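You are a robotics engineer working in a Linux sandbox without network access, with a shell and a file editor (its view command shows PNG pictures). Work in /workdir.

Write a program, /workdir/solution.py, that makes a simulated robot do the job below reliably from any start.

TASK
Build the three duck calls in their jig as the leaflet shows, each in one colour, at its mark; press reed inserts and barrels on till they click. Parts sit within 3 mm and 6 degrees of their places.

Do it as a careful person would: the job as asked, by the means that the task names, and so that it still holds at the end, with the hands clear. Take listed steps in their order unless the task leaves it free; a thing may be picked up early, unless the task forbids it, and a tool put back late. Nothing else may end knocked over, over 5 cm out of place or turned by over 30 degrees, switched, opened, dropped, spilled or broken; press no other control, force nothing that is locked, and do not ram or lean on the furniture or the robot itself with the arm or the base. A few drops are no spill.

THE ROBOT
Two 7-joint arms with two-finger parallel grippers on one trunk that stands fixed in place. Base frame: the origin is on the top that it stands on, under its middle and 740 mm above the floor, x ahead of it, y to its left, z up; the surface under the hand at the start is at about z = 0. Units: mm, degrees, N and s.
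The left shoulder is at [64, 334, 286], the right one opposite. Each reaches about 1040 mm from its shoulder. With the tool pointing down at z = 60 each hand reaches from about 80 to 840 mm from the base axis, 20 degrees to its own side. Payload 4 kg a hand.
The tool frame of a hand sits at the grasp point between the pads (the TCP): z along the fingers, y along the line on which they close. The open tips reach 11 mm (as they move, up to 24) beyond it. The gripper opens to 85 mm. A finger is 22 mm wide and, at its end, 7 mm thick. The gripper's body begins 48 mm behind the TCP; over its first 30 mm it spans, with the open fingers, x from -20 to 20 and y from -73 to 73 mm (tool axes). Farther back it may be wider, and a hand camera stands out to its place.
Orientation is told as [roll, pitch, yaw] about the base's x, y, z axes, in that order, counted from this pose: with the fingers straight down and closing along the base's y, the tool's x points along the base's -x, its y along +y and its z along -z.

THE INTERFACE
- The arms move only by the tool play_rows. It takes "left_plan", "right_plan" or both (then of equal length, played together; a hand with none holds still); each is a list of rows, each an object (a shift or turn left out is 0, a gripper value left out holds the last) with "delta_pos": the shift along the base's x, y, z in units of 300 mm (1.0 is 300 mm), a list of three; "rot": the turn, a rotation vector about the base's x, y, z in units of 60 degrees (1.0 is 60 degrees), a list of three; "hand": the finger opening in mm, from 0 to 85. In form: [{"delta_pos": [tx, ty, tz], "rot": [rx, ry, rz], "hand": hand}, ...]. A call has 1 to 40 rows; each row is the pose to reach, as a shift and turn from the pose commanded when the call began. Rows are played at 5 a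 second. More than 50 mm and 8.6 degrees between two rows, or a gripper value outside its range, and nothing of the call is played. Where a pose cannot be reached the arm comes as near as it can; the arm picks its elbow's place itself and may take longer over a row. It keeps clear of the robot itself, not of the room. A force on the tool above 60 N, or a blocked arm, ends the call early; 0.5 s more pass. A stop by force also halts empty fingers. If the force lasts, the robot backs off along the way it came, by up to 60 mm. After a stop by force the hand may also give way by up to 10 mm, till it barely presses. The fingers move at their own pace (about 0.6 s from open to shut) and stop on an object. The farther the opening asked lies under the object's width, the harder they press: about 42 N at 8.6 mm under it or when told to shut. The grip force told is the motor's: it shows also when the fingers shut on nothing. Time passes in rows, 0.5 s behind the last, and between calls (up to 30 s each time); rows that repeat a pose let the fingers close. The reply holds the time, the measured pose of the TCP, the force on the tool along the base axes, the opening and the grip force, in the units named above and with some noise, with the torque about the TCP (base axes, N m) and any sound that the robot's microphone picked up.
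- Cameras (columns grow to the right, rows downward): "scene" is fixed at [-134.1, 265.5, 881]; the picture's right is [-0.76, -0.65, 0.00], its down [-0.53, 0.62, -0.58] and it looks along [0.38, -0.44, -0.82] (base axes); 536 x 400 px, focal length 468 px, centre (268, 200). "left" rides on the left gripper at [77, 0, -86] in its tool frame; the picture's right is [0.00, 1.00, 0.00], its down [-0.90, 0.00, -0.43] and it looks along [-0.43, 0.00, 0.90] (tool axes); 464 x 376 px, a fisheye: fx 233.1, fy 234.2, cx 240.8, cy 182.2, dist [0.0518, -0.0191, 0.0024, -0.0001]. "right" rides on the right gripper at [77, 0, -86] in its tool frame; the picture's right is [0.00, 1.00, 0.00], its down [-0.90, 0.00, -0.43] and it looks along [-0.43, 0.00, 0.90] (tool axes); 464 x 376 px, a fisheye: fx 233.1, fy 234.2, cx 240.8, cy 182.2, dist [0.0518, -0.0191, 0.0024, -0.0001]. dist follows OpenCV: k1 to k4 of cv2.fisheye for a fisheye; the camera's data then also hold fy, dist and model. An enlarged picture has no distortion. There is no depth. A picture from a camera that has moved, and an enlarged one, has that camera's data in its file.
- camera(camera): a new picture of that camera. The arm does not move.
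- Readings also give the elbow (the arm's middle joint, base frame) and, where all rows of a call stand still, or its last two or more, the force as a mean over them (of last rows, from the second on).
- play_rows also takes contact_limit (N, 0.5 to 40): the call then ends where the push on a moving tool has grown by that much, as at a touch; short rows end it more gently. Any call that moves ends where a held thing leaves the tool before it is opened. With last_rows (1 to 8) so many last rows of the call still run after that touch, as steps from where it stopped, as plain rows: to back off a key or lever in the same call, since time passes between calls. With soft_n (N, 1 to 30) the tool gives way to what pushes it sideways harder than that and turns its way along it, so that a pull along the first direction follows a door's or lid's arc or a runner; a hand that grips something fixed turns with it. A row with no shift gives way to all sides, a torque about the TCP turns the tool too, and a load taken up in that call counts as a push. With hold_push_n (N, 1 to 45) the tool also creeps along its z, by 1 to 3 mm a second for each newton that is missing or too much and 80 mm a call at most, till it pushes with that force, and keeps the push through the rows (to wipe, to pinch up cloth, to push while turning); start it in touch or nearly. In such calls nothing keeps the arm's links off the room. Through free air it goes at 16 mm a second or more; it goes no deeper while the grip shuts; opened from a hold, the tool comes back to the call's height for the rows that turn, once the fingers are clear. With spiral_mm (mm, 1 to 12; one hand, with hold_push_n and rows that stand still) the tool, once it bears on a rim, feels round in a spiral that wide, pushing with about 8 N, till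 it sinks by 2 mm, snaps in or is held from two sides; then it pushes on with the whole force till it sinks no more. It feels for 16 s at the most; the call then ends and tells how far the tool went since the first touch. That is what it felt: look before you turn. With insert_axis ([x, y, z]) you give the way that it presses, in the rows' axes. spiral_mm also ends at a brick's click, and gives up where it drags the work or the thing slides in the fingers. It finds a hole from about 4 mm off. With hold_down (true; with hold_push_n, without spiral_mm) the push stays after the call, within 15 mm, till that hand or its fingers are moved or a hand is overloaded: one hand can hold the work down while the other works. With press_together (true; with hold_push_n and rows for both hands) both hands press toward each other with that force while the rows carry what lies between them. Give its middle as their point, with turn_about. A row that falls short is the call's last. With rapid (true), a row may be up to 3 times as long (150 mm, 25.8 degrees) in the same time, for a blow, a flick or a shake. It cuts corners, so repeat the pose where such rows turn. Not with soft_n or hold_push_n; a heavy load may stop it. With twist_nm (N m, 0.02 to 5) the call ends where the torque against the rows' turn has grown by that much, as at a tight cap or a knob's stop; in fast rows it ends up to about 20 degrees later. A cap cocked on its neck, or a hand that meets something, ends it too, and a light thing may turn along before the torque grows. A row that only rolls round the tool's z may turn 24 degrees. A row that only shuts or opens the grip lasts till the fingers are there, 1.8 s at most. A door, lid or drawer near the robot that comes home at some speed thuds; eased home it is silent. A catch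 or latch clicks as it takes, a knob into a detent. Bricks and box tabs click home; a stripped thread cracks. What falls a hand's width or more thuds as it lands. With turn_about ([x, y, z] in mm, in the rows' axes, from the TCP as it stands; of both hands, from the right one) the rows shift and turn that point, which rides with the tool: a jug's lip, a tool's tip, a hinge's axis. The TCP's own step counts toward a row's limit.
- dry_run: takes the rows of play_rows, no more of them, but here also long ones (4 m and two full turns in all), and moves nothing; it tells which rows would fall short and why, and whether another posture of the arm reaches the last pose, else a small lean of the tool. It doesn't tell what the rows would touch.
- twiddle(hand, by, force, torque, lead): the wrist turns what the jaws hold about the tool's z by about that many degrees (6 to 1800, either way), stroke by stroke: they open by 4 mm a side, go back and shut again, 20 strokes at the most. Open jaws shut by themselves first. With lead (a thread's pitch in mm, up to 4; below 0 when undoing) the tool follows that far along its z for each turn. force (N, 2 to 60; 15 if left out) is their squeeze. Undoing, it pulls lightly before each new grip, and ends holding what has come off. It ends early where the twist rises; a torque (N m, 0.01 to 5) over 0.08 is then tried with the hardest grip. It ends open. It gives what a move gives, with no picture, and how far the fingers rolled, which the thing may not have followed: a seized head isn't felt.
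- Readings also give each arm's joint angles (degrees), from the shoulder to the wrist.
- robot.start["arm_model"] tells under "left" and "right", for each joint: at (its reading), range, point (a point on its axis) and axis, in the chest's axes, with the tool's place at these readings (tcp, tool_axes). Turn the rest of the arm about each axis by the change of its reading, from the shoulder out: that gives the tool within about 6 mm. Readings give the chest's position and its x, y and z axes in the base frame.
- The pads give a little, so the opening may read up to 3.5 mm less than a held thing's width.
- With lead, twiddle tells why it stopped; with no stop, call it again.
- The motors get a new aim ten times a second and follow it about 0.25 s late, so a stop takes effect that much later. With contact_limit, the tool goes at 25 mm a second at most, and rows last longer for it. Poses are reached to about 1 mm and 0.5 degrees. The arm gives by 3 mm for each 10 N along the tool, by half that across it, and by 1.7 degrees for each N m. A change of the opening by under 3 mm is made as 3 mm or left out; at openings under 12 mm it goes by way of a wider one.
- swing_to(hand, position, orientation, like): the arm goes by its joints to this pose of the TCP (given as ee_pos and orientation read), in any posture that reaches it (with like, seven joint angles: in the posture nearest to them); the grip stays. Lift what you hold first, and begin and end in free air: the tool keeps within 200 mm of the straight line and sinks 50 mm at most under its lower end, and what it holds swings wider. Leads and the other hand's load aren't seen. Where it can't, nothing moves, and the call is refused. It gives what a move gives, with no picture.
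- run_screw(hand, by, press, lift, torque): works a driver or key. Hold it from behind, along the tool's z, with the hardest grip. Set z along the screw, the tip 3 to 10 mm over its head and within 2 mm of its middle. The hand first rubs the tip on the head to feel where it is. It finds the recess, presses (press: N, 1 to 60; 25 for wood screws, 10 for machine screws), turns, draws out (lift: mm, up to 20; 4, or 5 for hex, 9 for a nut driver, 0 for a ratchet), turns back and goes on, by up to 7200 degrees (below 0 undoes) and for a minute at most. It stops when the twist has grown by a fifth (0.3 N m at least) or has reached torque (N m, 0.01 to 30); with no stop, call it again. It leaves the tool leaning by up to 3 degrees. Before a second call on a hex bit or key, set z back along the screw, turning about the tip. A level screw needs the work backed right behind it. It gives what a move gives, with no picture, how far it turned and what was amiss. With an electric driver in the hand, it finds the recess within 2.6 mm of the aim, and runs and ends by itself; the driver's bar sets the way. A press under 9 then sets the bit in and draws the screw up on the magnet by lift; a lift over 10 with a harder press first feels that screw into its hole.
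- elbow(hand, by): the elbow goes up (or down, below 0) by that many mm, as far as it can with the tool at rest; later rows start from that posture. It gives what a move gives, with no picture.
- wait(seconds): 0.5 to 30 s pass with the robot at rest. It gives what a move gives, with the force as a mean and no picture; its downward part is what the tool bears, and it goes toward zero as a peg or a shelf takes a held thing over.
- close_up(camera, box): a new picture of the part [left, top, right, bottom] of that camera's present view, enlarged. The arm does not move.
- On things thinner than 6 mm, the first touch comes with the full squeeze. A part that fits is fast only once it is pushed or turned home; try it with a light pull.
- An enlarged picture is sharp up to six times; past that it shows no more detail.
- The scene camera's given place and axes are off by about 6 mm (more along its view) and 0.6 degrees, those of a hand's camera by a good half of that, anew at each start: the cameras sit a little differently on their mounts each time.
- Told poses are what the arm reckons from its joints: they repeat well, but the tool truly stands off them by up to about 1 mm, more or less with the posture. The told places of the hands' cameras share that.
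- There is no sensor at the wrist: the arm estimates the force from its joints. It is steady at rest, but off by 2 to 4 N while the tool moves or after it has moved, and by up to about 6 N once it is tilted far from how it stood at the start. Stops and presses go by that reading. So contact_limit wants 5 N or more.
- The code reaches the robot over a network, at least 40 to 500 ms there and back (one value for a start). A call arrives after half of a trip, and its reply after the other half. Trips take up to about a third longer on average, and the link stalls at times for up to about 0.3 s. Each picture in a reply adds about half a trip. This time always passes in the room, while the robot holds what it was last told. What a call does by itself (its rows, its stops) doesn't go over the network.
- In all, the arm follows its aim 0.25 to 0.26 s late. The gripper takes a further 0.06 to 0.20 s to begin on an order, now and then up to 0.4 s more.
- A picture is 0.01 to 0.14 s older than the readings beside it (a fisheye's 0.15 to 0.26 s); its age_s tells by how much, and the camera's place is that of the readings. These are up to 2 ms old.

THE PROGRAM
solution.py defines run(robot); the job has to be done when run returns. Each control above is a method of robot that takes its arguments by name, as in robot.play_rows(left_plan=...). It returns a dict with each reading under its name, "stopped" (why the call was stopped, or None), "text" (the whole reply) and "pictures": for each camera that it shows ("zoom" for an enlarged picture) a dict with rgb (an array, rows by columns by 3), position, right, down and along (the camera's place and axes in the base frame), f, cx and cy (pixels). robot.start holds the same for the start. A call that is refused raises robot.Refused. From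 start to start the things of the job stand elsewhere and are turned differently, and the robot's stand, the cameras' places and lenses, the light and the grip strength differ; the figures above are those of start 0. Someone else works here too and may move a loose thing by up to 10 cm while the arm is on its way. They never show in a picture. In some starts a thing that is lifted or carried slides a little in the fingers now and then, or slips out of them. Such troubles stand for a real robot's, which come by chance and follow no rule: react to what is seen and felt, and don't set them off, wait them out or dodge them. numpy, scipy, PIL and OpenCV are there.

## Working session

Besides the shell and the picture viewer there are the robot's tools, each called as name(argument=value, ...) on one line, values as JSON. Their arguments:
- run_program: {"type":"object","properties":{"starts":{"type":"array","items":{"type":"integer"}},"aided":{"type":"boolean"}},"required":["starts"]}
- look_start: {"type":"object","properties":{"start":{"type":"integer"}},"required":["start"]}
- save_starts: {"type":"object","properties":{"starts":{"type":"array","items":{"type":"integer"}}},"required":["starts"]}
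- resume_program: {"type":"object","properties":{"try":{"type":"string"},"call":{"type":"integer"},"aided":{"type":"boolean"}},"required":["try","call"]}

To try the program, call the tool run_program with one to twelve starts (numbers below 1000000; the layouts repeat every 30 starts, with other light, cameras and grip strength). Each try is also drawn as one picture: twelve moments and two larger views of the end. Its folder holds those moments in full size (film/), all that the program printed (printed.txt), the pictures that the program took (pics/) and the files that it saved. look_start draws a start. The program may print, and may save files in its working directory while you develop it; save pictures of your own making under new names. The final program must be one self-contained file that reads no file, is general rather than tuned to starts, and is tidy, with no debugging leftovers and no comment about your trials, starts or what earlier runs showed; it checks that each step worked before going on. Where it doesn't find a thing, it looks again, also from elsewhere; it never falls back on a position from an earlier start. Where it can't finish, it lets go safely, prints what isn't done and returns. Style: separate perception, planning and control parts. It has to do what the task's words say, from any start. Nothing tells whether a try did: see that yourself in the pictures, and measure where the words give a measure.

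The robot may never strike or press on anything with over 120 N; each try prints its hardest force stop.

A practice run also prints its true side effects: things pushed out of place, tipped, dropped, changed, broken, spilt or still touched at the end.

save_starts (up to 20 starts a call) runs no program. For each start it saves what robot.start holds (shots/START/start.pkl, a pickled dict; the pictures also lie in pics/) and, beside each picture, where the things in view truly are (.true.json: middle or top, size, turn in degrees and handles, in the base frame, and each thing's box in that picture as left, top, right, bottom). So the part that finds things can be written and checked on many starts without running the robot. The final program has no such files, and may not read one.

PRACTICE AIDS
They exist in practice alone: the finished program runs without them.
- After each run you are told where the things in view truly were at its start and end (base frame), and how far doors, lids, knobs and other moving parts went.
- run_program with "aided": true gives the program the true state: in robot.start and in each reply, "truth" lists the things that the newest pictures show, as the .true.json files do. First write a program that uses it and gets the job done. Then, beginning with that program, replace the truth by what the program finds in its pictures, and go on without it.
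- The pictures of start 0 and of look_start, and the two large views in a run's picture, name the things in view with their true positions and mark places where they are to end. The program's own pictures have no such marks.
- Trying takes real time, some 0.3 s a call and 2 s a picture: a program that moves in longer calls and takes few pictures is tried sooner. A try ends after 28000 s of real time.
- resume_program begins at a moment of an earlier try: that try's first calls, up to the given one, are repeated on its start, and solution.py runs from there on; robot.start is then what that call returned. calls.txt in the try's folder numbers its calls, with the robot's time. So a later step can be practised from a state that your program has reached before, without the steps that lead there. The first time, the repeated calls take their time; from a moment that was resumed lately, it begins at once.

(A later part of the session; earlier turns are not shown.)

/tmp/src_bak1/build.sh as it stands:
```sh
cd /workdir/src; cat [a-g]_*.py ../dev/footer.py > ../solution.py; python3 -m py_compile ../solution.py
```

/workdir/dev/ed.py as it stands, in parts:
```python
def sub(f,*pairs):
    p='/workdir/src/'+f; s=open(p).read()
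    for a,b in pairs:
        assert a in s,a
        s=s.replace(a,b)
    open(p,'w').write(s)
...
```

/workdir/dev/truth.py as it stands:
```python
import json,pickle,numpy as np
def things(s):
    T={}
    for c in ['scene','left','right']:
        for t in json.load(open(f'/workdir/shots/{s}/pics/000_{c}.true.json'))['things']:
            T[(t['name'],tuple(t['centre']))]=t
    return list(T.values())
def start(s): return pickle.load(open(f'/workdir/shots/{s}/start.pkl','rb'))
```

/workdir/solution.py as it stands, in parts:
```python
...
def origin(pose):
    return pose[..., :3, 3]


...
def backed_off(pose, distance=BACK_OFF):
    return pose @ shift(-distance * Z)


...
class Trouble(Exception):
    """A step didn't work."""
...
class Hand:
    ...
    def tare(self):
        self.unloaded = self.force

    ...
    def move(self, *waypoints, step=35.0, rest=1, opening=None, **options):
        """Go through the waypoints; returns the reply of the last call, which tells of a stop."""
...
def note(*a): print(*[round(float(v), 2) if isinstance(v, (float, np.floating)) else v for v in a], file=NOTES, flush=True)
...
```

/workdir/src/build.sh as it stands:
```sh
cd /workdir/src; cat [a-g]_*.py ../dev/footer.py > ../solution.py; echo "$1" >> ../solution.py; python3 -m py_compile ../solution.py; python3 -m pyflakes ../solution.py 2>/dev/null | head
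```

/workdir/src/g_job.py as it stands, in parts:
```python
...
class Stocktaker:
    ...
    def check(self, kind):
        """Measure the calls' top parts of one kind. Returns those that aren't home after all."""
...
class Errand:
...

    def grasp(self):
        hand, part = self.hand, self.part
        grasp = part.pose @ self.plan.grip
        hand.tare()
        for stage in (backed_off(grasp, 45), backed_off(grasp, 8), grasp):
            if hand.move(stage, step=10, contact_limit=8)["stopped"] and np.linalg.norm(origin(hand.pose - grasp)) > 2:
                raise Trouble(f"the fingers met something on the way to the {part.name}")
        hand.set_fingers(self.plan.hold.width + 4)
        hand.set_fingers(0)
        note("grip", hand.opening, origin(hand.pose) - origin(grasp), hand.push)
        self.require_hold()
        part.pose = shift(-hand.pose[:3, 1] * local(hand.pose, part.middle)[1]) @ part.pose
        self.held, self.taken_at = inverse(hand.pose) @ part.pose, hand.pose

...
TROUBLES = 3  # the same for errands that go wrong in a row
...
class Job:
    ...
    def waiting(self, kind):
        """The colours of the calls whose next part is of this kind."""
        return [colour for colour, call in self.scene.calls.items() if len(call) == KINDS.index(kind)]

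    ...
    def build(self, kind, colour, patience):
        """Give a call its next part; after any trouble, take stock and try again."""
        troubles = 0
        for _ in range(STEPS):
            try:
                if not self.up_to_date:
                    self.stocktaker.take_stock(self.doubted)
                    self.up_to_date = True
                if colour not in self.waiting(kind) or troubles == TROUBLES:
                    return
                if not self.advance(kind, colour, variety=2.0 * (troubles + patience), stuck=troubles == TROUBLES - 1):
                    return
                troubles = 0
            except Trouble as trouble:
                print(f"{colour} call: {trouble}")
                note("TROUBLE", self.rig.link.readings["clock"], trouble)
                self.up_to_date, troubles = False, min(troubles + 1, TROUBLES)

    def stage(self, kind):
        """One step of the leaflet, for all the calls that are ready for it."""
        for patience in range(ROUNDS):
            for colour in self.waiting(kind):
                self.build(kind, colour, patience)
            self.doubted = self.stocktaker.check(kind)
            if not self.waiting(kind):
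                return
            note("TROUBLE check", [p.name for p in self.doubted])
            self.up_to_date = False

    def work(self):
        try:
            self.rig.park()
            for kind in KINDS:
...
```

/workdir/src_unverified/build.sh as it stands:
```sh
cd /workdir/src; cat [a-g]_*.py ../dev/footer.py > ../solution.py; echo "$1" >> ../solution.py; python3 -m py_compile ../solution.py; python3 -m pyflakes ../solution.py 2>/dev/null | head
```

```bash
cd /workdir; sed -n 346,700p src/d_perception.py
```

```text
    """
    tip, half = fingertip(opening), opening / 2
    hand = [Thing("hand", Box(*corners), tool) for corners in (
        ((-10, half + 2.5, tip - 60), (10, half + 20, tip - 1)), ((-10, -half - 20, tip - 60), (10, -half - 2.5, tip - 1)),
        ((-19, -40, -80), (19, 40, -47)))]
    pads = shift(origin(tool) + (tip - 8) * axis_of(tool)) @ level_axes(tool)
    if height_known:
        starts = [(x * pads[:3, 0], (1.5, 0.3, 0.2, 0, 0.5, 0)) for x in (0, -3, 3, -6, 6)]
    else:
        starts = [(0 * Z, (0.8, 0.3, 0.2, 0, 0.3, 0)), *((z * Z, (0.25, 0.3, 1.3, 0, 0.3, 0)) for z in (-2.5, -5, -8))]
    found = []
    for offset, spread in starts:
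        pose, share, _ = fit([view.unmasked()], part.at(shift(offset) @ part.pose), spread, hand, pads)
        aside, _, up = np.abs(origin(pose - part.pose) @ pads[:3, :3])
        found.append((share - (0.01 * aside if height_known else 0.04 * aside ** 2 + min(0.05 * up, 0.1)), pose))
    note("held", *[f"{s:.2f}{(origin(p - part.pose) @ pads[:3, :3]).round(1)}" for s, p in found])
    return best_of(found)[1]


def calibrate(camera, jig, views, fingers, finger_view):
    """Set a camera's correction so that its views of the jig and of its own fingers agree.

    Returns the jig's pose, or None if they don't.
    """
    spread = np.array([20, 20, 0.2, 0.15, 0.15, 3, 3, 3, 3, 0.4, 0.4, 0.4])
    fits = [fit([view], jig, (6, 6, 4, 0.5, 0.5, 1.2)) for view in views]
    jig_matches, finger_matches = [matches[0] for _, share, matches in fits if share > 0.5], []
    if len(jig_matches) < 2:
        return None

    def unpacked(x):
        return jig.pose @ shift(x[:3]) @ twist(x[3:6]), shift(x[6:9]) @ twist(x[9:])

    def errors(x):
        pose, correction = unpacked(x)
        return np.concatenate([*(match.errors(pose, match.view.told @ correction) for match in jig_matches),
                               *(match.errors(fingers.pose, match.view.told @ correction) for match in finger_matches),
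                               np.repeat(x / spread * 0.3, 25)])

    for slack in (2.0, 0.7, 0.3):
        solution = least_squares(errors, np.zeros(12), loss="soft_l1", f_scale=0.7)
        pose, camera.correction = unpacked(solution.x)
        _, share, finger_matches = fit([finger_view.unmasked()], fingers, (slack, slack, slack, 0, 0, 0), frame=fingers.pose)
        note("fingers", share, local(fingers.pose, origin(_)))
    note("calibrated", solution.x, origin(pose), heading(pose[:3, 0]), np.median(np.abs(solution.fun[:-300])))
    return pose if share > 0.35 and np.median(np.abs(solution.fun[:-300])) < 1.5 else None


def likeness(views, part, others):
    """How well the colours that the views show on a part are those that it has there, from 0 to 1."""
    matches = [np.zeros(0)]
    for view, (patch, points) in itertools.product(views, part.shape.patches.items()):
        pixels = view.project(placed(part.pose, points[in_sight(view, part, points, others)]))
        matches.append(view.read(view.tint(part.colour if patch == "own" else patch), pixels)[view.read(view.filled, pixels) > 0])
    matches = np.concatenate(matches)
    return matches.sum() / 255 / (len(matches) + 2)


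def table_spots(spacing):
    return lattice(np.arange(-220, 780, spacing), np.arange(-720, 720, spacing), (0,))


def stances(kind, lying):
    """The poses in which a part can rest on the table, with its middle over the origin."""
    if not lying:
        return np.eye(4)[None]
    height, tilt = kind.lying
    return shift(height * Z) @ turn(Z, np.arange(0, 360, 20.0)) @ turn(Y, tilt) @ shift(-kind.shape.middle)


def settled(part):
    """The pose of a part that rests on the table, and stands or lies over the same spot as this one."""
    height, tilt = (part.shape.length / 2, 0) if part.upright else part.kind.lying
    axis = axis_of(part.pose)
    levelled = twist(unit(np.cross(Z, axis)) * (tilt - angle_between(axis, Z))) @ part.pose
    return moved_to(levelled, part.middle * (1, 1, 0) + height * Z) @ shift(-part.shape.middle)


def variants(part):
    """The poses of a part that fill about the same room: end for end, and turned about its axis."""
    pivot = shift(part.middle)
    ends = pivot @ turn(Z, (0.0,) if part.upright or part.kind is BAND else (0.0, 180.0)) @ inverse(pivot) @ part.pose
    return (ends[:, None] @ turn(Z, np.arange(0, 360, 45.0) if part.kind.keyed else np.zeros(1))).reshape(-1, 4, 4)


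def fit_part(views, part, others, slide, swivel, lift=0.0, tip=0.0):
    """Fit a part that may be off by these shifts and turns. Returns a score, from 0 to 2, and its pose."""
    roll = 3 * swivel * part.kind.keyed
    turns = (tip, tip, roll) if part.upright else (roll, tip, swivel)
    frame = shift(part.middle) @ turn(Z, heading(axis_of(part.pose)))
    pose, share, _ = fit(views, part, (slide, slide, lift, *turns), others, frame)
    return 1.5 * share + 0.5 * likeness(views, part.at(pose), others), pose


def best_of(found):
    return max(found, key=lambda item: item[0], default=(0.0, None))


def best_order(scores):
    """The colours for three places, from a score for each place (rows) and colour (columns)."""
    order = max(itertools.permutations(range(3)), key=lambda order: scores[range(3), order].sum())
    return [COLOURS[i] for i in order]


class Scene:
    """What is known of the table."""

    def __init__(self):
        self.leaflet = self.jig = self.block = None
        self.parts = [Thing(f"{colour} {kind.name}", kind.shape, None, kind, colour)
                      for kind in KINDS for colour in (("brass",) * 3 if kind is BAND else COLOURS)]
        self.calls = {colour: [] for colour in COLOURS}
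        self.sockets = {}

    @property
    def things(self):
        return [thing for thing in (self.leaflet, self.jig, self.block, *self.parts) if thing and thing.pose is not None]

    @property
    def loose(self):
        return [part for part in self.parts if not any(part in call for call in self.calls.values())]

    def around(self, thing):
        return [other for other in self.things if other is not thing]

    def home(self, kind, colour):
        return self.jig.pose @ shift((0, self.sockets[colour], kind.home))

    def find_leaflet(self, views):
        def white(poses, points, doubt):
            return showing(views, "white", placed(poses[:, None], points), doubt)

        def rating(poses):
            border = white(poses, LEAFLET.inside, 0.5) - white(poses, LEAFLET.outside, 0)
            return white(poses, LEAFLET.page[None], 1)[:, 0] * (border.mean(1) + border.min(1)) / 2

        spots = lattice(np.arange(250, 850, 12), np.arange(-500, 500, 16), (0,))
        seeds = (shift(spots)[:, None] @ turn(Z, np.arange(-32, 33, 4.0)) @ LEAFLET.STANCE).reshape(-1, 4, 4)
        for score, pose in search(rating, LEAFLET, seeds, (8, 2), keep=12)[:1]:
            note("leaflet", score, origin(pose))
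            if score > 0.27:
                self.leaflet = Thing("leaflet", LEAFLET, pose, berth=8)
                self.leaflet.pose = fit(views, self.leaflet, (5, 4, 0, 0, 0, 1.2), frame=shift(origin(pose)))[0]

    def find_jig(self, views):
        def rating(poses):
            marks = showing(clear, "any", placed(poses[:, None], MARKS))
            return rate(clear, JIG, "dark", poses) * (0.3 + 0.7 * marks.min(1))

        clear = [view.without(self.things) for view in views]
        seeds = seed_poses(clear, JIG, "dark", turn(Z, np.arange(0, 360, 12.0)), table_spots(12))
        candidates = [Thing("jig", JIG, pose) for _, pose in search(rating, JIG, seeds, (6, 4), keep=12)[:3]]
        shares = [edge_support(views, jig, (4, 4, 0, 0, 0, 1), self.things) for jig in candidates]
        note("jig", np.array(shares), [origin(jig.pose) for jig in candidates])
        if max(shares, default=0) > 0.6:
            self.jig = candidates[np.argmax(shares)]
            marks = placed(self.jig.pose, MARKS)
            self.sockets = dict(zip(best_order(np.transpose([showing(views, c, marks) for c in COLOURS])), SOCKETS))

    def colour_under(self, pose):
        """The colour of the socket that a pose is over, or None."""
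        return next((colour for colour in COLOURS if np.hypot(*origin(pose - self.home(BELL, colour))[:2]) < 8), None)

    def open_calls(self, part):
        """The colours of the calls whose next part this can be."""
        return [colour for colour, call in self.calls.items() if part.colour in (colour, "brass") and len(call) == KINDS.index(part.kind)]

    def place_of(self, part):
        """The colour of the call that a loose part stands on as its next part, however far from home; or None."""
        colour = self.colour_under(part.pose)
        return colour if part.upright and colour in self.open_calls(part) else None

    def is_home(self, part):
        colour = self.place_of(part)
        if colour is None or part.kind.clicks and not part.pressed:
            return False
        home = self.home(part.kind, colour)
        off, turned = origin(part.pose - home), np.abs(rotvec_between(home, part.pose)[2]) * part.kind.keyed
        note("home?", off, angle_between(axis_of(part.pose), Z), turned)
        return np.hypot(*off[:2]) < 4 and abs(off[2]) < 2.2 and angle_between(axis_of(part.pose), Z) < 4.5 and turned < 4

    def adopt(self, part):
        """Count a part that is home as part of its call."""
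        if self.is_home(part):
            colour = self.place_of(part)
            part.pose = self.home(part.kind, colour)
            self.calls[colour].append(part)

    def cleared(self, views, part=None):
        """The views without all that is known, but for one part, and could be taken for a part."""
        marks = [Thing("mark", MARK, self.jig.pose @ shift(y * Y)) for y in SOCKETS]
        known = [thing for thing in self.around(part) if thing.kind or thing is self.leaflet]
        return [view.without(known + marks) for view in views]

    def find_block(self, views):
        seeds = seed_poses(views, BLOCK, "pale", turn(Z, np.arange(0, 180, 12.0)), table_spots(8))
        score, pose = best_of(search(lambda poses: rate(views, BLOCK, "pale", poses), BLOCK, seeds, (4, 4)))
        note("block", score)
        self.block = Thing("reed block", BLOCK, pose) if score > 0.4 else None

    def read_block(self, views):
        """From close views of the block: which insert stands in each slot, and how it faces."""
        block, wanted = self.block, {part.colour: part for part in self.loose if part.kind is INSERT}
        block.pose = fit(views, block, (3, 3, 0, 0, 0, 2), self.around(block))[0]
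        slots = block.pose @ shift(np.outer(SLOTS, Y) + SLOT_FLOOR * Z)
        scores = np.transpose([showing(views, colour, placed(slots, COLLAR)) for colour in COLOURS])
        note("slots", scores.ravel())
        for slot, colour in zip(slots, best_order(scores)):
            if colour in wanted:
                part = wanted[colour]
                others, facings = self.around(part), variants(part.at(slot))
                score, pose = best_of(fit_part(views, part.at(facing), others, 0.8, 5) for facing in facings)
                square = min(facings[::4], key=lambda facing: abs(rotvec_between(facing, pose)[2]))
                note("slot", colour, score, origin(pose - slot), rotvec_between(square, pose)[2], heading(pose[:3, 0]))
                if score > SURE:
                    part.pose = moved_to(square, origin(pose)) if abs(rotvec_between(square, pose)[2]) < 12 else pose

    def find_parts(self, views):
        """Find anew the block, and the loose parts that stand or lie on the table as they do at first.

        The others are left without a pose.
        """
        for part in self.loose:
            part.pose = None
        self.block = None
        clear, known, candidates = self.cleared(views), self.things, []
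        self.find_block(clear)
        for part in {part.name: part for part in self.loose if part.kind is not INSERT}.values():
            lying = part.kind is BARREL
            seeds = seed_poses(clear, part.shape, part.colour, stances(part.kind, lying)[:9], table_spots(8 if lying else 5))
            seeds = seeds[self.jig.distance(placed(seeds, part.shape.middle[None])[:, 0] * (1, 1, 0)) > 8]
            found = search(lambda poses: rate(clear, part.shape, part.colour, poses), part.shape, seeds, (3, 7 * lying), keep=8)
            for score, rough in found[:4 if part.kind is BAND else 2]:
                spread = (2.5, 2.5, 0, 0, 0, 3 * lying)
                support, pose = best_of((edge_support(views, part.at(pose), spread, known), pose) for pose in variants(part.at(rough)))
                note(part.name, score, support, origin(pose))
                if score + support > 1.12:
                    candidates.append((score + support, part.at(fit(views, part.at(pose), spread, known)[0])))
        for _, found in sorted(candidates, key=lambda candidate: -candidate[0]):
            part = next((part for part in self.loose if part.name == found.name and part.pose is None), None)
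            if part and all(thing.distance(found.middle[None])[0] > 2 for thing in self.things):
                part.pose = found.pose

    def resting_poses(self, clear, part, spots, keep):
        """The best poses, by tint, of a part that stands or lies over the spots, on the table or on something."""
        low = np.concatenate([stances(part.kind, False), stances(part.kind, True)])
        tops = [thing.distance(spots + 10 * Z) < 20 for thing in (self.jig, self.block) if thing]
        seeds = np.concatenate([seed_poses(clear, part.shape, part.colour, low, spots),
                                seed_poses(clear, part.shape, part.colour, shift(21 * Z) @ low, spots[np.any(tops, axis=0)])])
        upright = axis_of(seeds)[:, 2] > 0.7
        found = [item for group in (seeds[upright], seeds[~upright])
                 for item in search(lambda poses: rate(clear, part.shape, part.colour, poses), part.shape, group, (3, 7), keep)]
        return sorted(found, key=lambda item: -item[0])

    def seated_poses(self, part):
        """The poses of a part on the calls that it may be on, from home upwards."""
        kind = part.kind
        rises = shift(np.outer(np.arange(0, min(kind.entry - kind.home, 30), 6), Z))
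        return [pose for colour in self.open_calls(part) for pose in rises @ self.home(kind, colour)]

    def likely_places(self, views, part):
        """Where a part that has strayed is worth a close look, the likeliest place first."""
        found = self.resting_poses(self.cleared(views, part), part, table_spots(7), 6)
        found += [(0.6 * likeness(views, part.at(pose), self.around(part)), pose) for pose in self.seated_poses(part)]
        if not found:
            return []
        scores, poses = (np.array(column) for column in zip(*found))
        best = [i for i in best_apart(part.shape, poses, scores, 4, 40) if scores[i] > 0.15]
        note("likely", part.name, [(round(float(scores[i]), 2), part.at(poses[i]).middle.round()) for i in best])
        return [part.at(poses[i]).middle for i in best]

    def intrudes(self, part, pose, depth):
        """Whether a part, if it lay at a pose, would reach so deep into something else."""
        core = placed(pose, part.shape.core)
        return not part.at(pose).upright and any(thing.shape.depth(local(thing.pose, core)).max() > depth + thing.berth
                                                 for thing in self.around(part))

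    def examine(self, views, part, place):
        """Find a part, however it stands or lies, in close views of a place. Returns whether it is there."""
        others = self.around(part)
        spots = place * (1, 1, 0) + lattice(*[np.arange(-32, 33, 4)] * 2, (0,))
        found = self.resting_poses(self.cleared(views, part), part, spots, 4)
        found = [(score, pose) for score, pose in found if not self.intrudes(part, pose, 5)]
        rough = [pose for score, pose in found[:4] if score > 0.5 * found[0][0]]
        rough += [pose for pose in self.seated_poses(part) if np.hypot(*(origin(pose) - place)[:2]) < 30]
        trials = [part.at(pose) for pose in rough for pose in variants(part.at(pose))]
        trials = sorted(trials, key=lambda trial: -likeness(views, trial, others))[:24]
        fits = sorted((fit_part(views, trial, others, 3, 6, 2.5, 3) for trial in trials), key=lambda item: -item[0])[:3]
        fits += [fit_part(views, part.at(pose), others, 3, 5, 5, 10) for _, pose in fits]
        score, pose = best_of(fit_part(views, part.at(pose), others, 1, 2, 1, 2) for _, pose in fits if not self.intrudes(part, pose, 2))
        note("examine", part.name, np.array([f[0] for f in found[:4]]), np.array([f[0] for f in fits]), score, pose is not None and (part.at(pose).middle, axis_of(pose), pose[:3, 0]))
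        if score < SURE:
            return False
        upside_down = part.kind is BAND and axis_of(pose)[2] < 0
        part.pose = pose @ shift(part.shape.length * Z) @ turn(X, 180) if upside_down else pose
        if np.abs(placed(settled(part), part.shape.core) - placed(part.pose, part.shape.core)).max() < 2.5:
            part.pose = settled(part)
        return True

    def find_near(self, view, part):
        """Look for a part close to where it was, and update its pose. Returns whether it shows there."""
        others, swivel = self.around(part), 0.4 if part.upright else 2.5
        seeds = shift(lattice(*[np.arange(-15, 16, 2.5)] * 2, (0,))) @ part.pose
        found = search(lambda poses: rate([view], part.shape, part.colour, poses), part.shape, seeds, (1.5, 4 * (not part.upright)), 2)
        rough = [part.pose, *(pose for _, pose in found)]
        score, pose = best_of(fit_part([view], part.at(pose), others, 2.5, swivel) for pose in rough)
        if part.kind is BARREL and not part.upright:
            other_score, other_pose = fit_part([view], part.at(variants(part.at(pose))[1]), others, 2.5, swivel)
            note("other end", other_score)
            score, pose = best_of([(score, pose), (other_score - 0.1, other_pose)])
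        note("near", part.name, score, origin(pose - part.pose), rotvec_between(part.pose, pose))
        part.pose = pose
        return score > LIKELY

    def seen_goal(self, view, goal):
        """Where one view shows a goal on the jig: over its socket, or over the bell that stands there."""
        jig = fit([view], self.jig, (1, 1, 0.5, 0, 0, 0.15), self.around(self.jig))[0]
        offset = origin(jig @ inverse(self.jig.pose) @ goal - goal)
        note("jig", offset)
        for bell in self.calls[self.colour_under(goal)][:1]:
            pose, share, _ = fit([view], bell.at(shift(offset) @ bell.pose), (0.5, 0.5, 0, 0, 0, 0), self.around(bell))
            note("bell", share, origin(pose - bell.pose))
            if share > 0.3:
                offset = origin(pose - bell.pose)
        return shift(offset * (1, 1, 0)) @ goal

    def shows(self, view, part):
        """Whether a part shows where it is thought to be."""
        score, _ = fit_part([view], part, self.around(part), 1.5, 1.5, 1.5)
        note("done", score)
        return score > LIKELY

    def verify(self, views, part):
        """Measure a part of a call in close views; one that isn't home counts as loose again."""
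        self.calls[self.colour_under(part.pose)].remove(part)
        for slack in (1, 0.4):
            score, part.pose = fit_part(views, part, self.around(part), 2 * slack, 2 * slack, 3 * slack, 2 * slack)
        note("verify", part.name, score)
        if score > LIKELY:
            self.adopt(part)
```

```bash
cd /workdir; ls runs 2>/dev/null | tail -8; ls; f=$(ls -d */031_start5 031_start5 2>/dev/null | head -1); echo $f; grep -n -B6 -A1 "met something" $f/notes.txt | cut -c1-260; cat dev/lab.py | head -60
```

```text
030_start2
030_start3
030_start4
030_start5
031_start3
031_start5
031_start6
031_start7
__pycache__
dev
pics
runs
shots
solution.py
src
start0
view
runs/031_start5
163-pic 157 study orange insert t 781.3
164-examine orange insert [0.87 0.67 0.55 0.41] [1.22 1.2  1.15 1.24 1.22 1.17] 1.26 (array([375.23, 156.33,   6.86]), array([ 0.48, -0.87, -0.05]), array([-0.46, -0.3 ,  0.84]))
165-== orange insert right 12.21 lay_down [  0.    17.   119.02] [   0.     17.   -120.98]
166-pic 161 pick t 834.9
167-near orange insert 1.19 [-0.3   0.43 -0.04] [-1.16  1.97 -0.01]
168-  heard 840.3 None stopped in row 2 (right hand): the force on the tool changed by as much as was asked; the commanded pose now l
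169:TROUBLE 843.6 the fingers met something on the way to the orange insert
170-leaflet 0.52 [485.04  43.25   0.  ]
--
184-pic 214 study orange insert t 1000.8
185-examine orange insert [0.89 0.67 0.55 0.41] [1.12 1.08 1.06 1.12 1.05 1.05] 1.13 (array([375.05, 156.31,   7.3 ]), array([ 0.48, -0.88, -0.05]), array([-0.17, -0.14,  0.98]))
186-== orange insert right 8.18 lay_down [  0.    38.   -61.35] [   0.     38.   -121.35]
187-pic 218 pick t 1054.3
188-near orange insert 1.24 [0.02 0.28 0.17] [  8.08 -14.2   -0.87]
189-  heard 1060.1 None stopped in row 2 (right hand): the force on the tool changed by as much as was asked; the commanded pose now l
190:TROUBLE 1063.4 the fingers met something on the way to the orange insert
191-leaflet 0.52 [487.3   43.23   0.  ]
--
334-pic 540 study orange insert t 2493.8
335-examine orange insert [0.89 0.56 0.55 0.42] [1.26 1.21 1.13 1.29 1.19 1.13] 1.25 (array([375.  , 156.53,   7.2 ]), array([ 0.49, -0.87, -0.05]), array([-0.46, -0.3 ,  0.83]))
336-== orange insert right 6.14 stand_on [  0.    48.   -60.84] [  0.   -45.    -3.32]
337-pic 544 pick t 2540.3
338-near orange insert 1.29 [ 0.46  0.69 -0.  ] [-0.92  1.65 -0.07]
339-  heard 2544.5 None stopped in row 5 (right hand): the force on the tool changed by as much as was asked; the commanded pose now l
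340:TROUBLE 2547.9 the fingers met something on the way to the orange insert
341-leaflet 0.52 [488.56  43.57   0.  ]
import sys,time,glob,pickle,json; sys.path.insert(0,'/workdir/dev')
from truth import *
exec(''.join(open(f).read() for f in sorted(glob.glob('/workdir/src/[a-g]_*.py'))))
np.set_printoptions(precision=2,suppress=True,linewidth=170)
_s=open('/workdir/dev/plantest.py').read(); exec(_s[_s.index('def truthworld'):_s.index("if __name__")])
def truth_of(s):
    s%=30; return truthworld({(t['name'],tuple(t['centre'])):t for u in (s,s+30) if u<50 for t in things(u)}.values())
def unpack(p): p=dict(p); p['rgb']=cv2.imdecode(p['rgb'],1); return p
def rgb_of(v):
    a,b,l=(v.image+[*v.camera.table,np.log(150)]).transpose(2,0,1); g=l-.3*a+.1*b
    return (np.clip(np.exp(np.dstack([g-b,g,g+a]))-6,0,255)*v.filled[...,None]).astype(np.uint8)
def sheet(ims,nc=3,name='a',w=464):
    ims=[cv2.resize(i,(w,int(w*ims[0].shape[0]/ims[0].shape[1])),interpolation=cv2.INTER_AREA) for i in ims]
    while len(ims)%nc: ims.append(np.zeros_like(ims[0]))
    cv2.imwrite(f'/workdir/view/{name}.png',np.vstack([np.hstack(ims[i:i+nc]) for i in range(0,len(ims),nc)]))
def spheres_of(arms,r):
    C,R=rod_spheres([*MAST,*(rod for h in SIDES for rod in arms[h].rods(np.array(r[h+'_joint angles']))[:4])])
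    for h in SIDES:
        S=hand_spheres(r[h+'_grip_width']); C=np.vstack([C,placed(tool_pose(r[h+'_ee_pos'],*r[h+'_orientation']),S[:,:3])]); R=np.r_[R,S[:,3]]
    return C,R
def load_survey(run):
    st,out=pickle.load(open(run+'/survey.pkl','rb')); cams={h:Camera(h,st) for h in SIDES}; arms={h:ArmModel(h,st) for h in SIDES}
    for h in SIDES: cams[h].learn_table([unpack(p) for k,p,r in out if k==h])
    return [View(cams[out[i][0]],[unpack(p) for k,p,r in out[i:i+6]],spheres_of(arms,out[i][2])) for i in range(0,48,6)],cams
def draw(v,things,im=None,others=()):
    im=rgb_of(v) if im is None else im
    for t in things:
        for p in visible_edges(v,t,[o for o in others if o is not t]).pixels: cv2.circle(im,(p*16).astype(int),9,(255,0,255),-1,cv2.LINE_AA,4)
    return im
def note(*a): print(*[round(float(v), 2) if isinstance(v, (float, np.floating)) else v for v in a])
class Run:
    def __init__(s,d):
        s.start,s.log=pickle.load(open(glob.glob(f'/workdir/runs/{d}*')[0]+'/log.pkl','rb')); s.arms={h:ArmModel(h,s.start) for h in SIDES}; s.cams={h:Camera(h,s.start) for h in SIDES}
        for e in s.log:
            if 'table' in e: s.cams[e['side']].table=e['table']; s.cams[e['side']].correction=e['corr']
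    def tags(s,tag): return [i for i,e in enumerate(s.log) if e['tag']==tag]
    def view(s,i,n=1): e=s.log[i]; return View(s.cams[e['side']],s.tool(i),[unpack(x['pic']) for x in s.log[i:i+n]],spheres_of(s.arms,e['r']))
    def survey(s,first=0): return [s.view(i,6) for i in range(first,first+48,6)]
    def tool(s,i): e=s.log[i]; return tool_pose(e['r'][e['side']+'_ee_pos'],*e['r'][e['side']+'_orientation'])
    def rgb(s,i): return unpack(s.log[i]['pic'])['rgb'][:,:,::-1].copy()
    def things(s,i):
        sh={'leaflet':LEAFLET,'jig':JIG,'block':BLOCK,**{k.name:k.shape for k in KINDS}}; kk={k.name:k for k in KINDS}
        return [Thing(n,sh[n.split()[-1]],p,kk.get(n.split()[-1]),n.split()[0]) for n,p in s.log[i]['things']]
QUIET=[False]
def note(*a):
    if not QUIET[0]: print(*[round(float(v), 2) if isinstance(v, (float, np.floating)) else v for v in a])
def gray(m): return cv2.cvtColor(m,cv2.COLOR_GRAY2BGR)
def survey_run(d,first=0):
    R=Run(d)
    for h in SIDES:
        if R.cams[h].table is None: R.cams[h].learn_table([unpack(e['pic']) for e in R.log[:48] if e['side']==h])
    return R
def recal(R):
    out={}
    for i in R.tags('fingers'):
        side=R.log[i]['side']; idx=[k for k in R.tags('jig') if R.log[k]['side']==side][:4]
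        if not idx or side in out: continue
        R.cams[side].correction=np.eye(4); jig=[t for t in R.things(idx[0]) if t.name=='jig'][0]
        out[side]=calibrate(R.cams[side],jig,[R.view(k) for k in idx],Thing('f',FINGER_FACES,R.tool(i)),R.view(i))
    return out
```

```bash
cd /workdir; grep -n -E "^ *[0-9]+.*(8(3[4-9]|4[0-3])\.|10(5[4-9]|6[0-3])\.|254[0-7]\.)" runs/031_start5/calls.txt | cut -c1-420 | head -30; sed -n 190,215p runs/031_start5/notes.txt | cut -c1-200 | tail -12;  sed -n 341,372p runs/031_start5/notes.txt | cut -c1-200 | tail -18
```

```text
467:467 834.9 s play_rows
468:468 835.0 s close_up
469:469 836.8 s play_rows
470:470 839.1 s play_rows
471:471 840.3 s play_rows
472:472 841.6 s play_rows
473:473 843.6 s play_rows
585:585 1054.3 s play_rows
586:586 1054.4 s close_up
587:587 1056.5 s play_rows
588:588 1058.8 s play_rows
589:589 1060.1 s play_rows
590:590 1061.5 s play_rows
591:591 1063.4 s play_rows
984:984 1843.4 s swing_to
1353:1353 2540.3 s play_rows
1354:1354 2540.4 s close_up
1355:1355 2542.2 s play_rows
1356:1356 2544.5 s play_rows
1357:1357 2545.9 s play_rows
1358:1358 2547.9 s play_rows
1508:1508 2835.6 s play_rows
1509:1509 2836.5 s play_rows
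1510:1510 2837.6 s play_rows
1511:1511 2838.6 s play_rows
1512:1512 2839.5 s play_rows
1513:1513 2840.5 s play_rows
1514:1514 2841.5 s play_rows
1515:1515 2842.5 s play_rows
1516:1516 2843.5 s play_rows
likely orange insert [(0.89, array([375., 155.,   8.])), (0.56, array([ 547., -589.,   35.])), (0.5, array([ 501., -590.,   35.])), (0.39, array([308., 120.,  95.]))]
pic 271 study orange insert t 1219.6
examine orange insert [0.89 0.56 0.56 0.51] [1.32 1.26 1.21 1.28 1.28 1.2 ] 1.32 (array([375.16, 156.47,   6.84]), array([ 0.49, -0.87, -0.05]), array([-0.45, -0.3 ,  0.84]))
== green insert left 3.77 put_on [   0.      0.   -177.34] [  0.   0. 180.]
pic 275 pick t 1258.2
near green insert 1.1 [ 0.39 -0.48  0.  ] [0.   0.   0.06]
grip 16.1 [-0.33 -0.32  0.57] [ 0.1 -1.2 -1.6]
  heard 1271.1 thud None
DROP route5 [354.24 109.84 111.4 ]
TROUBLE 1277.1 dropped on purpose
leaflet 0.52 [483.51  45.08   0.  ]
block 0.81
== orange insert right 5.54 stand_on [ -0.    48.   -60.84] [ -0.   -45.    -1.15]
pic 601 pick t 2747.3
near orange insert 1.31 [-0.25  0.52  0.  ] [ 0.15 -0.26 -0.11]
grip 16.1 [ 0.51  0.55 -0.26] [ 0.  -2.7 -0.1]
pic 602 hover t 2764.8
held 0.61[0.9 0.2 0.2] 0.58[0.1 0.1 0.5] 0.34[-0.   0.2 -5.3] 0.40[ 0.   0.1 -6.7]
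jig [0.42 0.21 0.14]
bell 0.62 [0.61 0.82 0.14]
lowered [ 0.24 -0.58 10.83] [ 0.8 -0.6 -0.1]
pressed [0.95 0.34 8.63] [ 1.  -0.4 -0.8] False
pic 603 study orange insert t 2783.4
examine orange insert [0.18 0.15 0.15 0.13] [1.02 0.98 0.98 1.04 0.99 0.97] 1.04 (array([308.88, 120.6 ,  96.46]), array([-0.03, -0.01,  1.  ]), array([-0.89, -0.46, -0.04]))
== orange insert right 1.62 press_home [   0.2     2.13 -152.6 ] [ 0.  0. -0.]
pic 607 pick t 2821.5
near orange insert 0.97 [-0.02 -0.26  0.  ] [ 0.    0.   -0.72]
grip 16.1 [-0.23  0.41  0.02] [0.1 0.6 1.3]
  heard 2840.5 snap None
pressed [1.45 2.   0.65] [-3.3 -4.7 17.8] True
```

```bash
cd /workdir; cat dev/ed.py; cat dev/summ.py
```

```text
def sub(f,*pairs):
    p='/workdir/src/'+f; s=open(p).read()
    for a,b in pairs:
        assert a in s,a
        s=s.replace(a,b)
    open(p,'w').write(s)
def between(f,a,b,new):
    p='/workdir/src/'+f; s=open(p).read(); i=s.index(a); j=s.index(b,i) if b else len(s)
    open(p,'w').write(s[:i]+new+s[j:])
import sys,glob,re
for d in sorted(glob.glob(f'/workdir/runs/{sys.argv[1]}*')):
    A=open(d+'/notes.txt').read(); T=A.split('\n== ')[1:]; out=[]
    for t in T:
        w=t.split(); n=len(re.findall(r'^lowered',t,re.M)); dn=re.search(r'^done (\S+)',t,re.M); dr=re.search(r'^DROP (\S+)',t,re.M)
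        out.append(f"{w[1][:3]}{w[2][0].upper()}{float(w[3]):.0f}"+('' if w[4]=='put_on' else ':'+w[4])+(f" x{n}" if n>1 else '')+(f" d{dn[1]}" if dn and float(dn[1])<.9 else '')+(' '+dr[1] if dr else '')+(' T' if 'TROUBLE' in t else ''))
    print(d.split('start')[1],'|'.join(out))
    for l in A.split('\n'):
        if ('TROUBLE' in l and 'purpose' not in l) or 'Error' in l: print('    ',l[:150])
```

```bash
cd /workdir; cat > /tmp/e.py <<'EOF'
import sys; sys.path.insert(0,'/workdir/dev')
from ed import *
sub('g_job.py',
('''    def grasp(self):
        hand, part = self.hand, self.part
        grasp = part.pose @ self.plan.grip
        hand.tare()
        for stage in (backed_off(grasp, 45), backed_off(grasp, 8), grasp):
            if hand.move(stage, step=10, contact_limit=8)["stopped"] and np.linalg.norm(origin(hand.pose - grasp)) > 2:
                raise Trouble(f"the fingers met something on the way to the {part.name}")
''','''    def feel_towards(self, tool):
        """Move with care. The force reading is rough, so only a second stop counts as a touch."""
        for _ in range(2):
            if not self.hand.move(tool, step=10, contact_limit=8)["stopped"] or np.linalg.norm(origin(self.hand.pose - tool)) < 2:
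                return
            note("stopped short", origin(self.hand.pose - tool), self.hand.push)
        raise Trouble(f"the fingers met something on the way to the {self.part.name}")

    def grasp(self):
        hand, part = self.hand, self.part
        grasp = part.pose @ self.plan.grip
        hand.tare()
        for stage in (backed_off(grasp, 45), backed_off(grasp, 8), grasp):
            self.feel_towards(stage)
'''),
('''                self.up_to_date, troubles = False, min(troubles + 1, TROUBLES)
''','''                self.up_to_date, troubles = False, troubles + 1
                if troubles > TROUBLES:
                    return
'''),
('''            self.doubted = self.stocktaker.check(kind)
            if not self.waiting(kind):
                return
            note("TROUBLE check", [p.name for p in self.doubted])
            self.up_to_date = False
''','''            try:
                self.doubted = self.stocktaker.check(kind)
                if not self.waiting(kind):
                    return
            except Trouble as trouble:
                print(f"Checking the {kind.name}s: {trouble}")
            note("TROUBLE check", [p.name for p in self.doubted])
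            self.up_to_date = False
'''))
EOF
python3 /tmp/e.py; sh src/build.sh; tail -3 solution.py
```

```text
    except Exception: note(traceback.format_exc()); print(traceback.format_exc()[-200:])
    pickle.dump((dict(robot.start), LOG), open('log.pkl', 'wb'))
```

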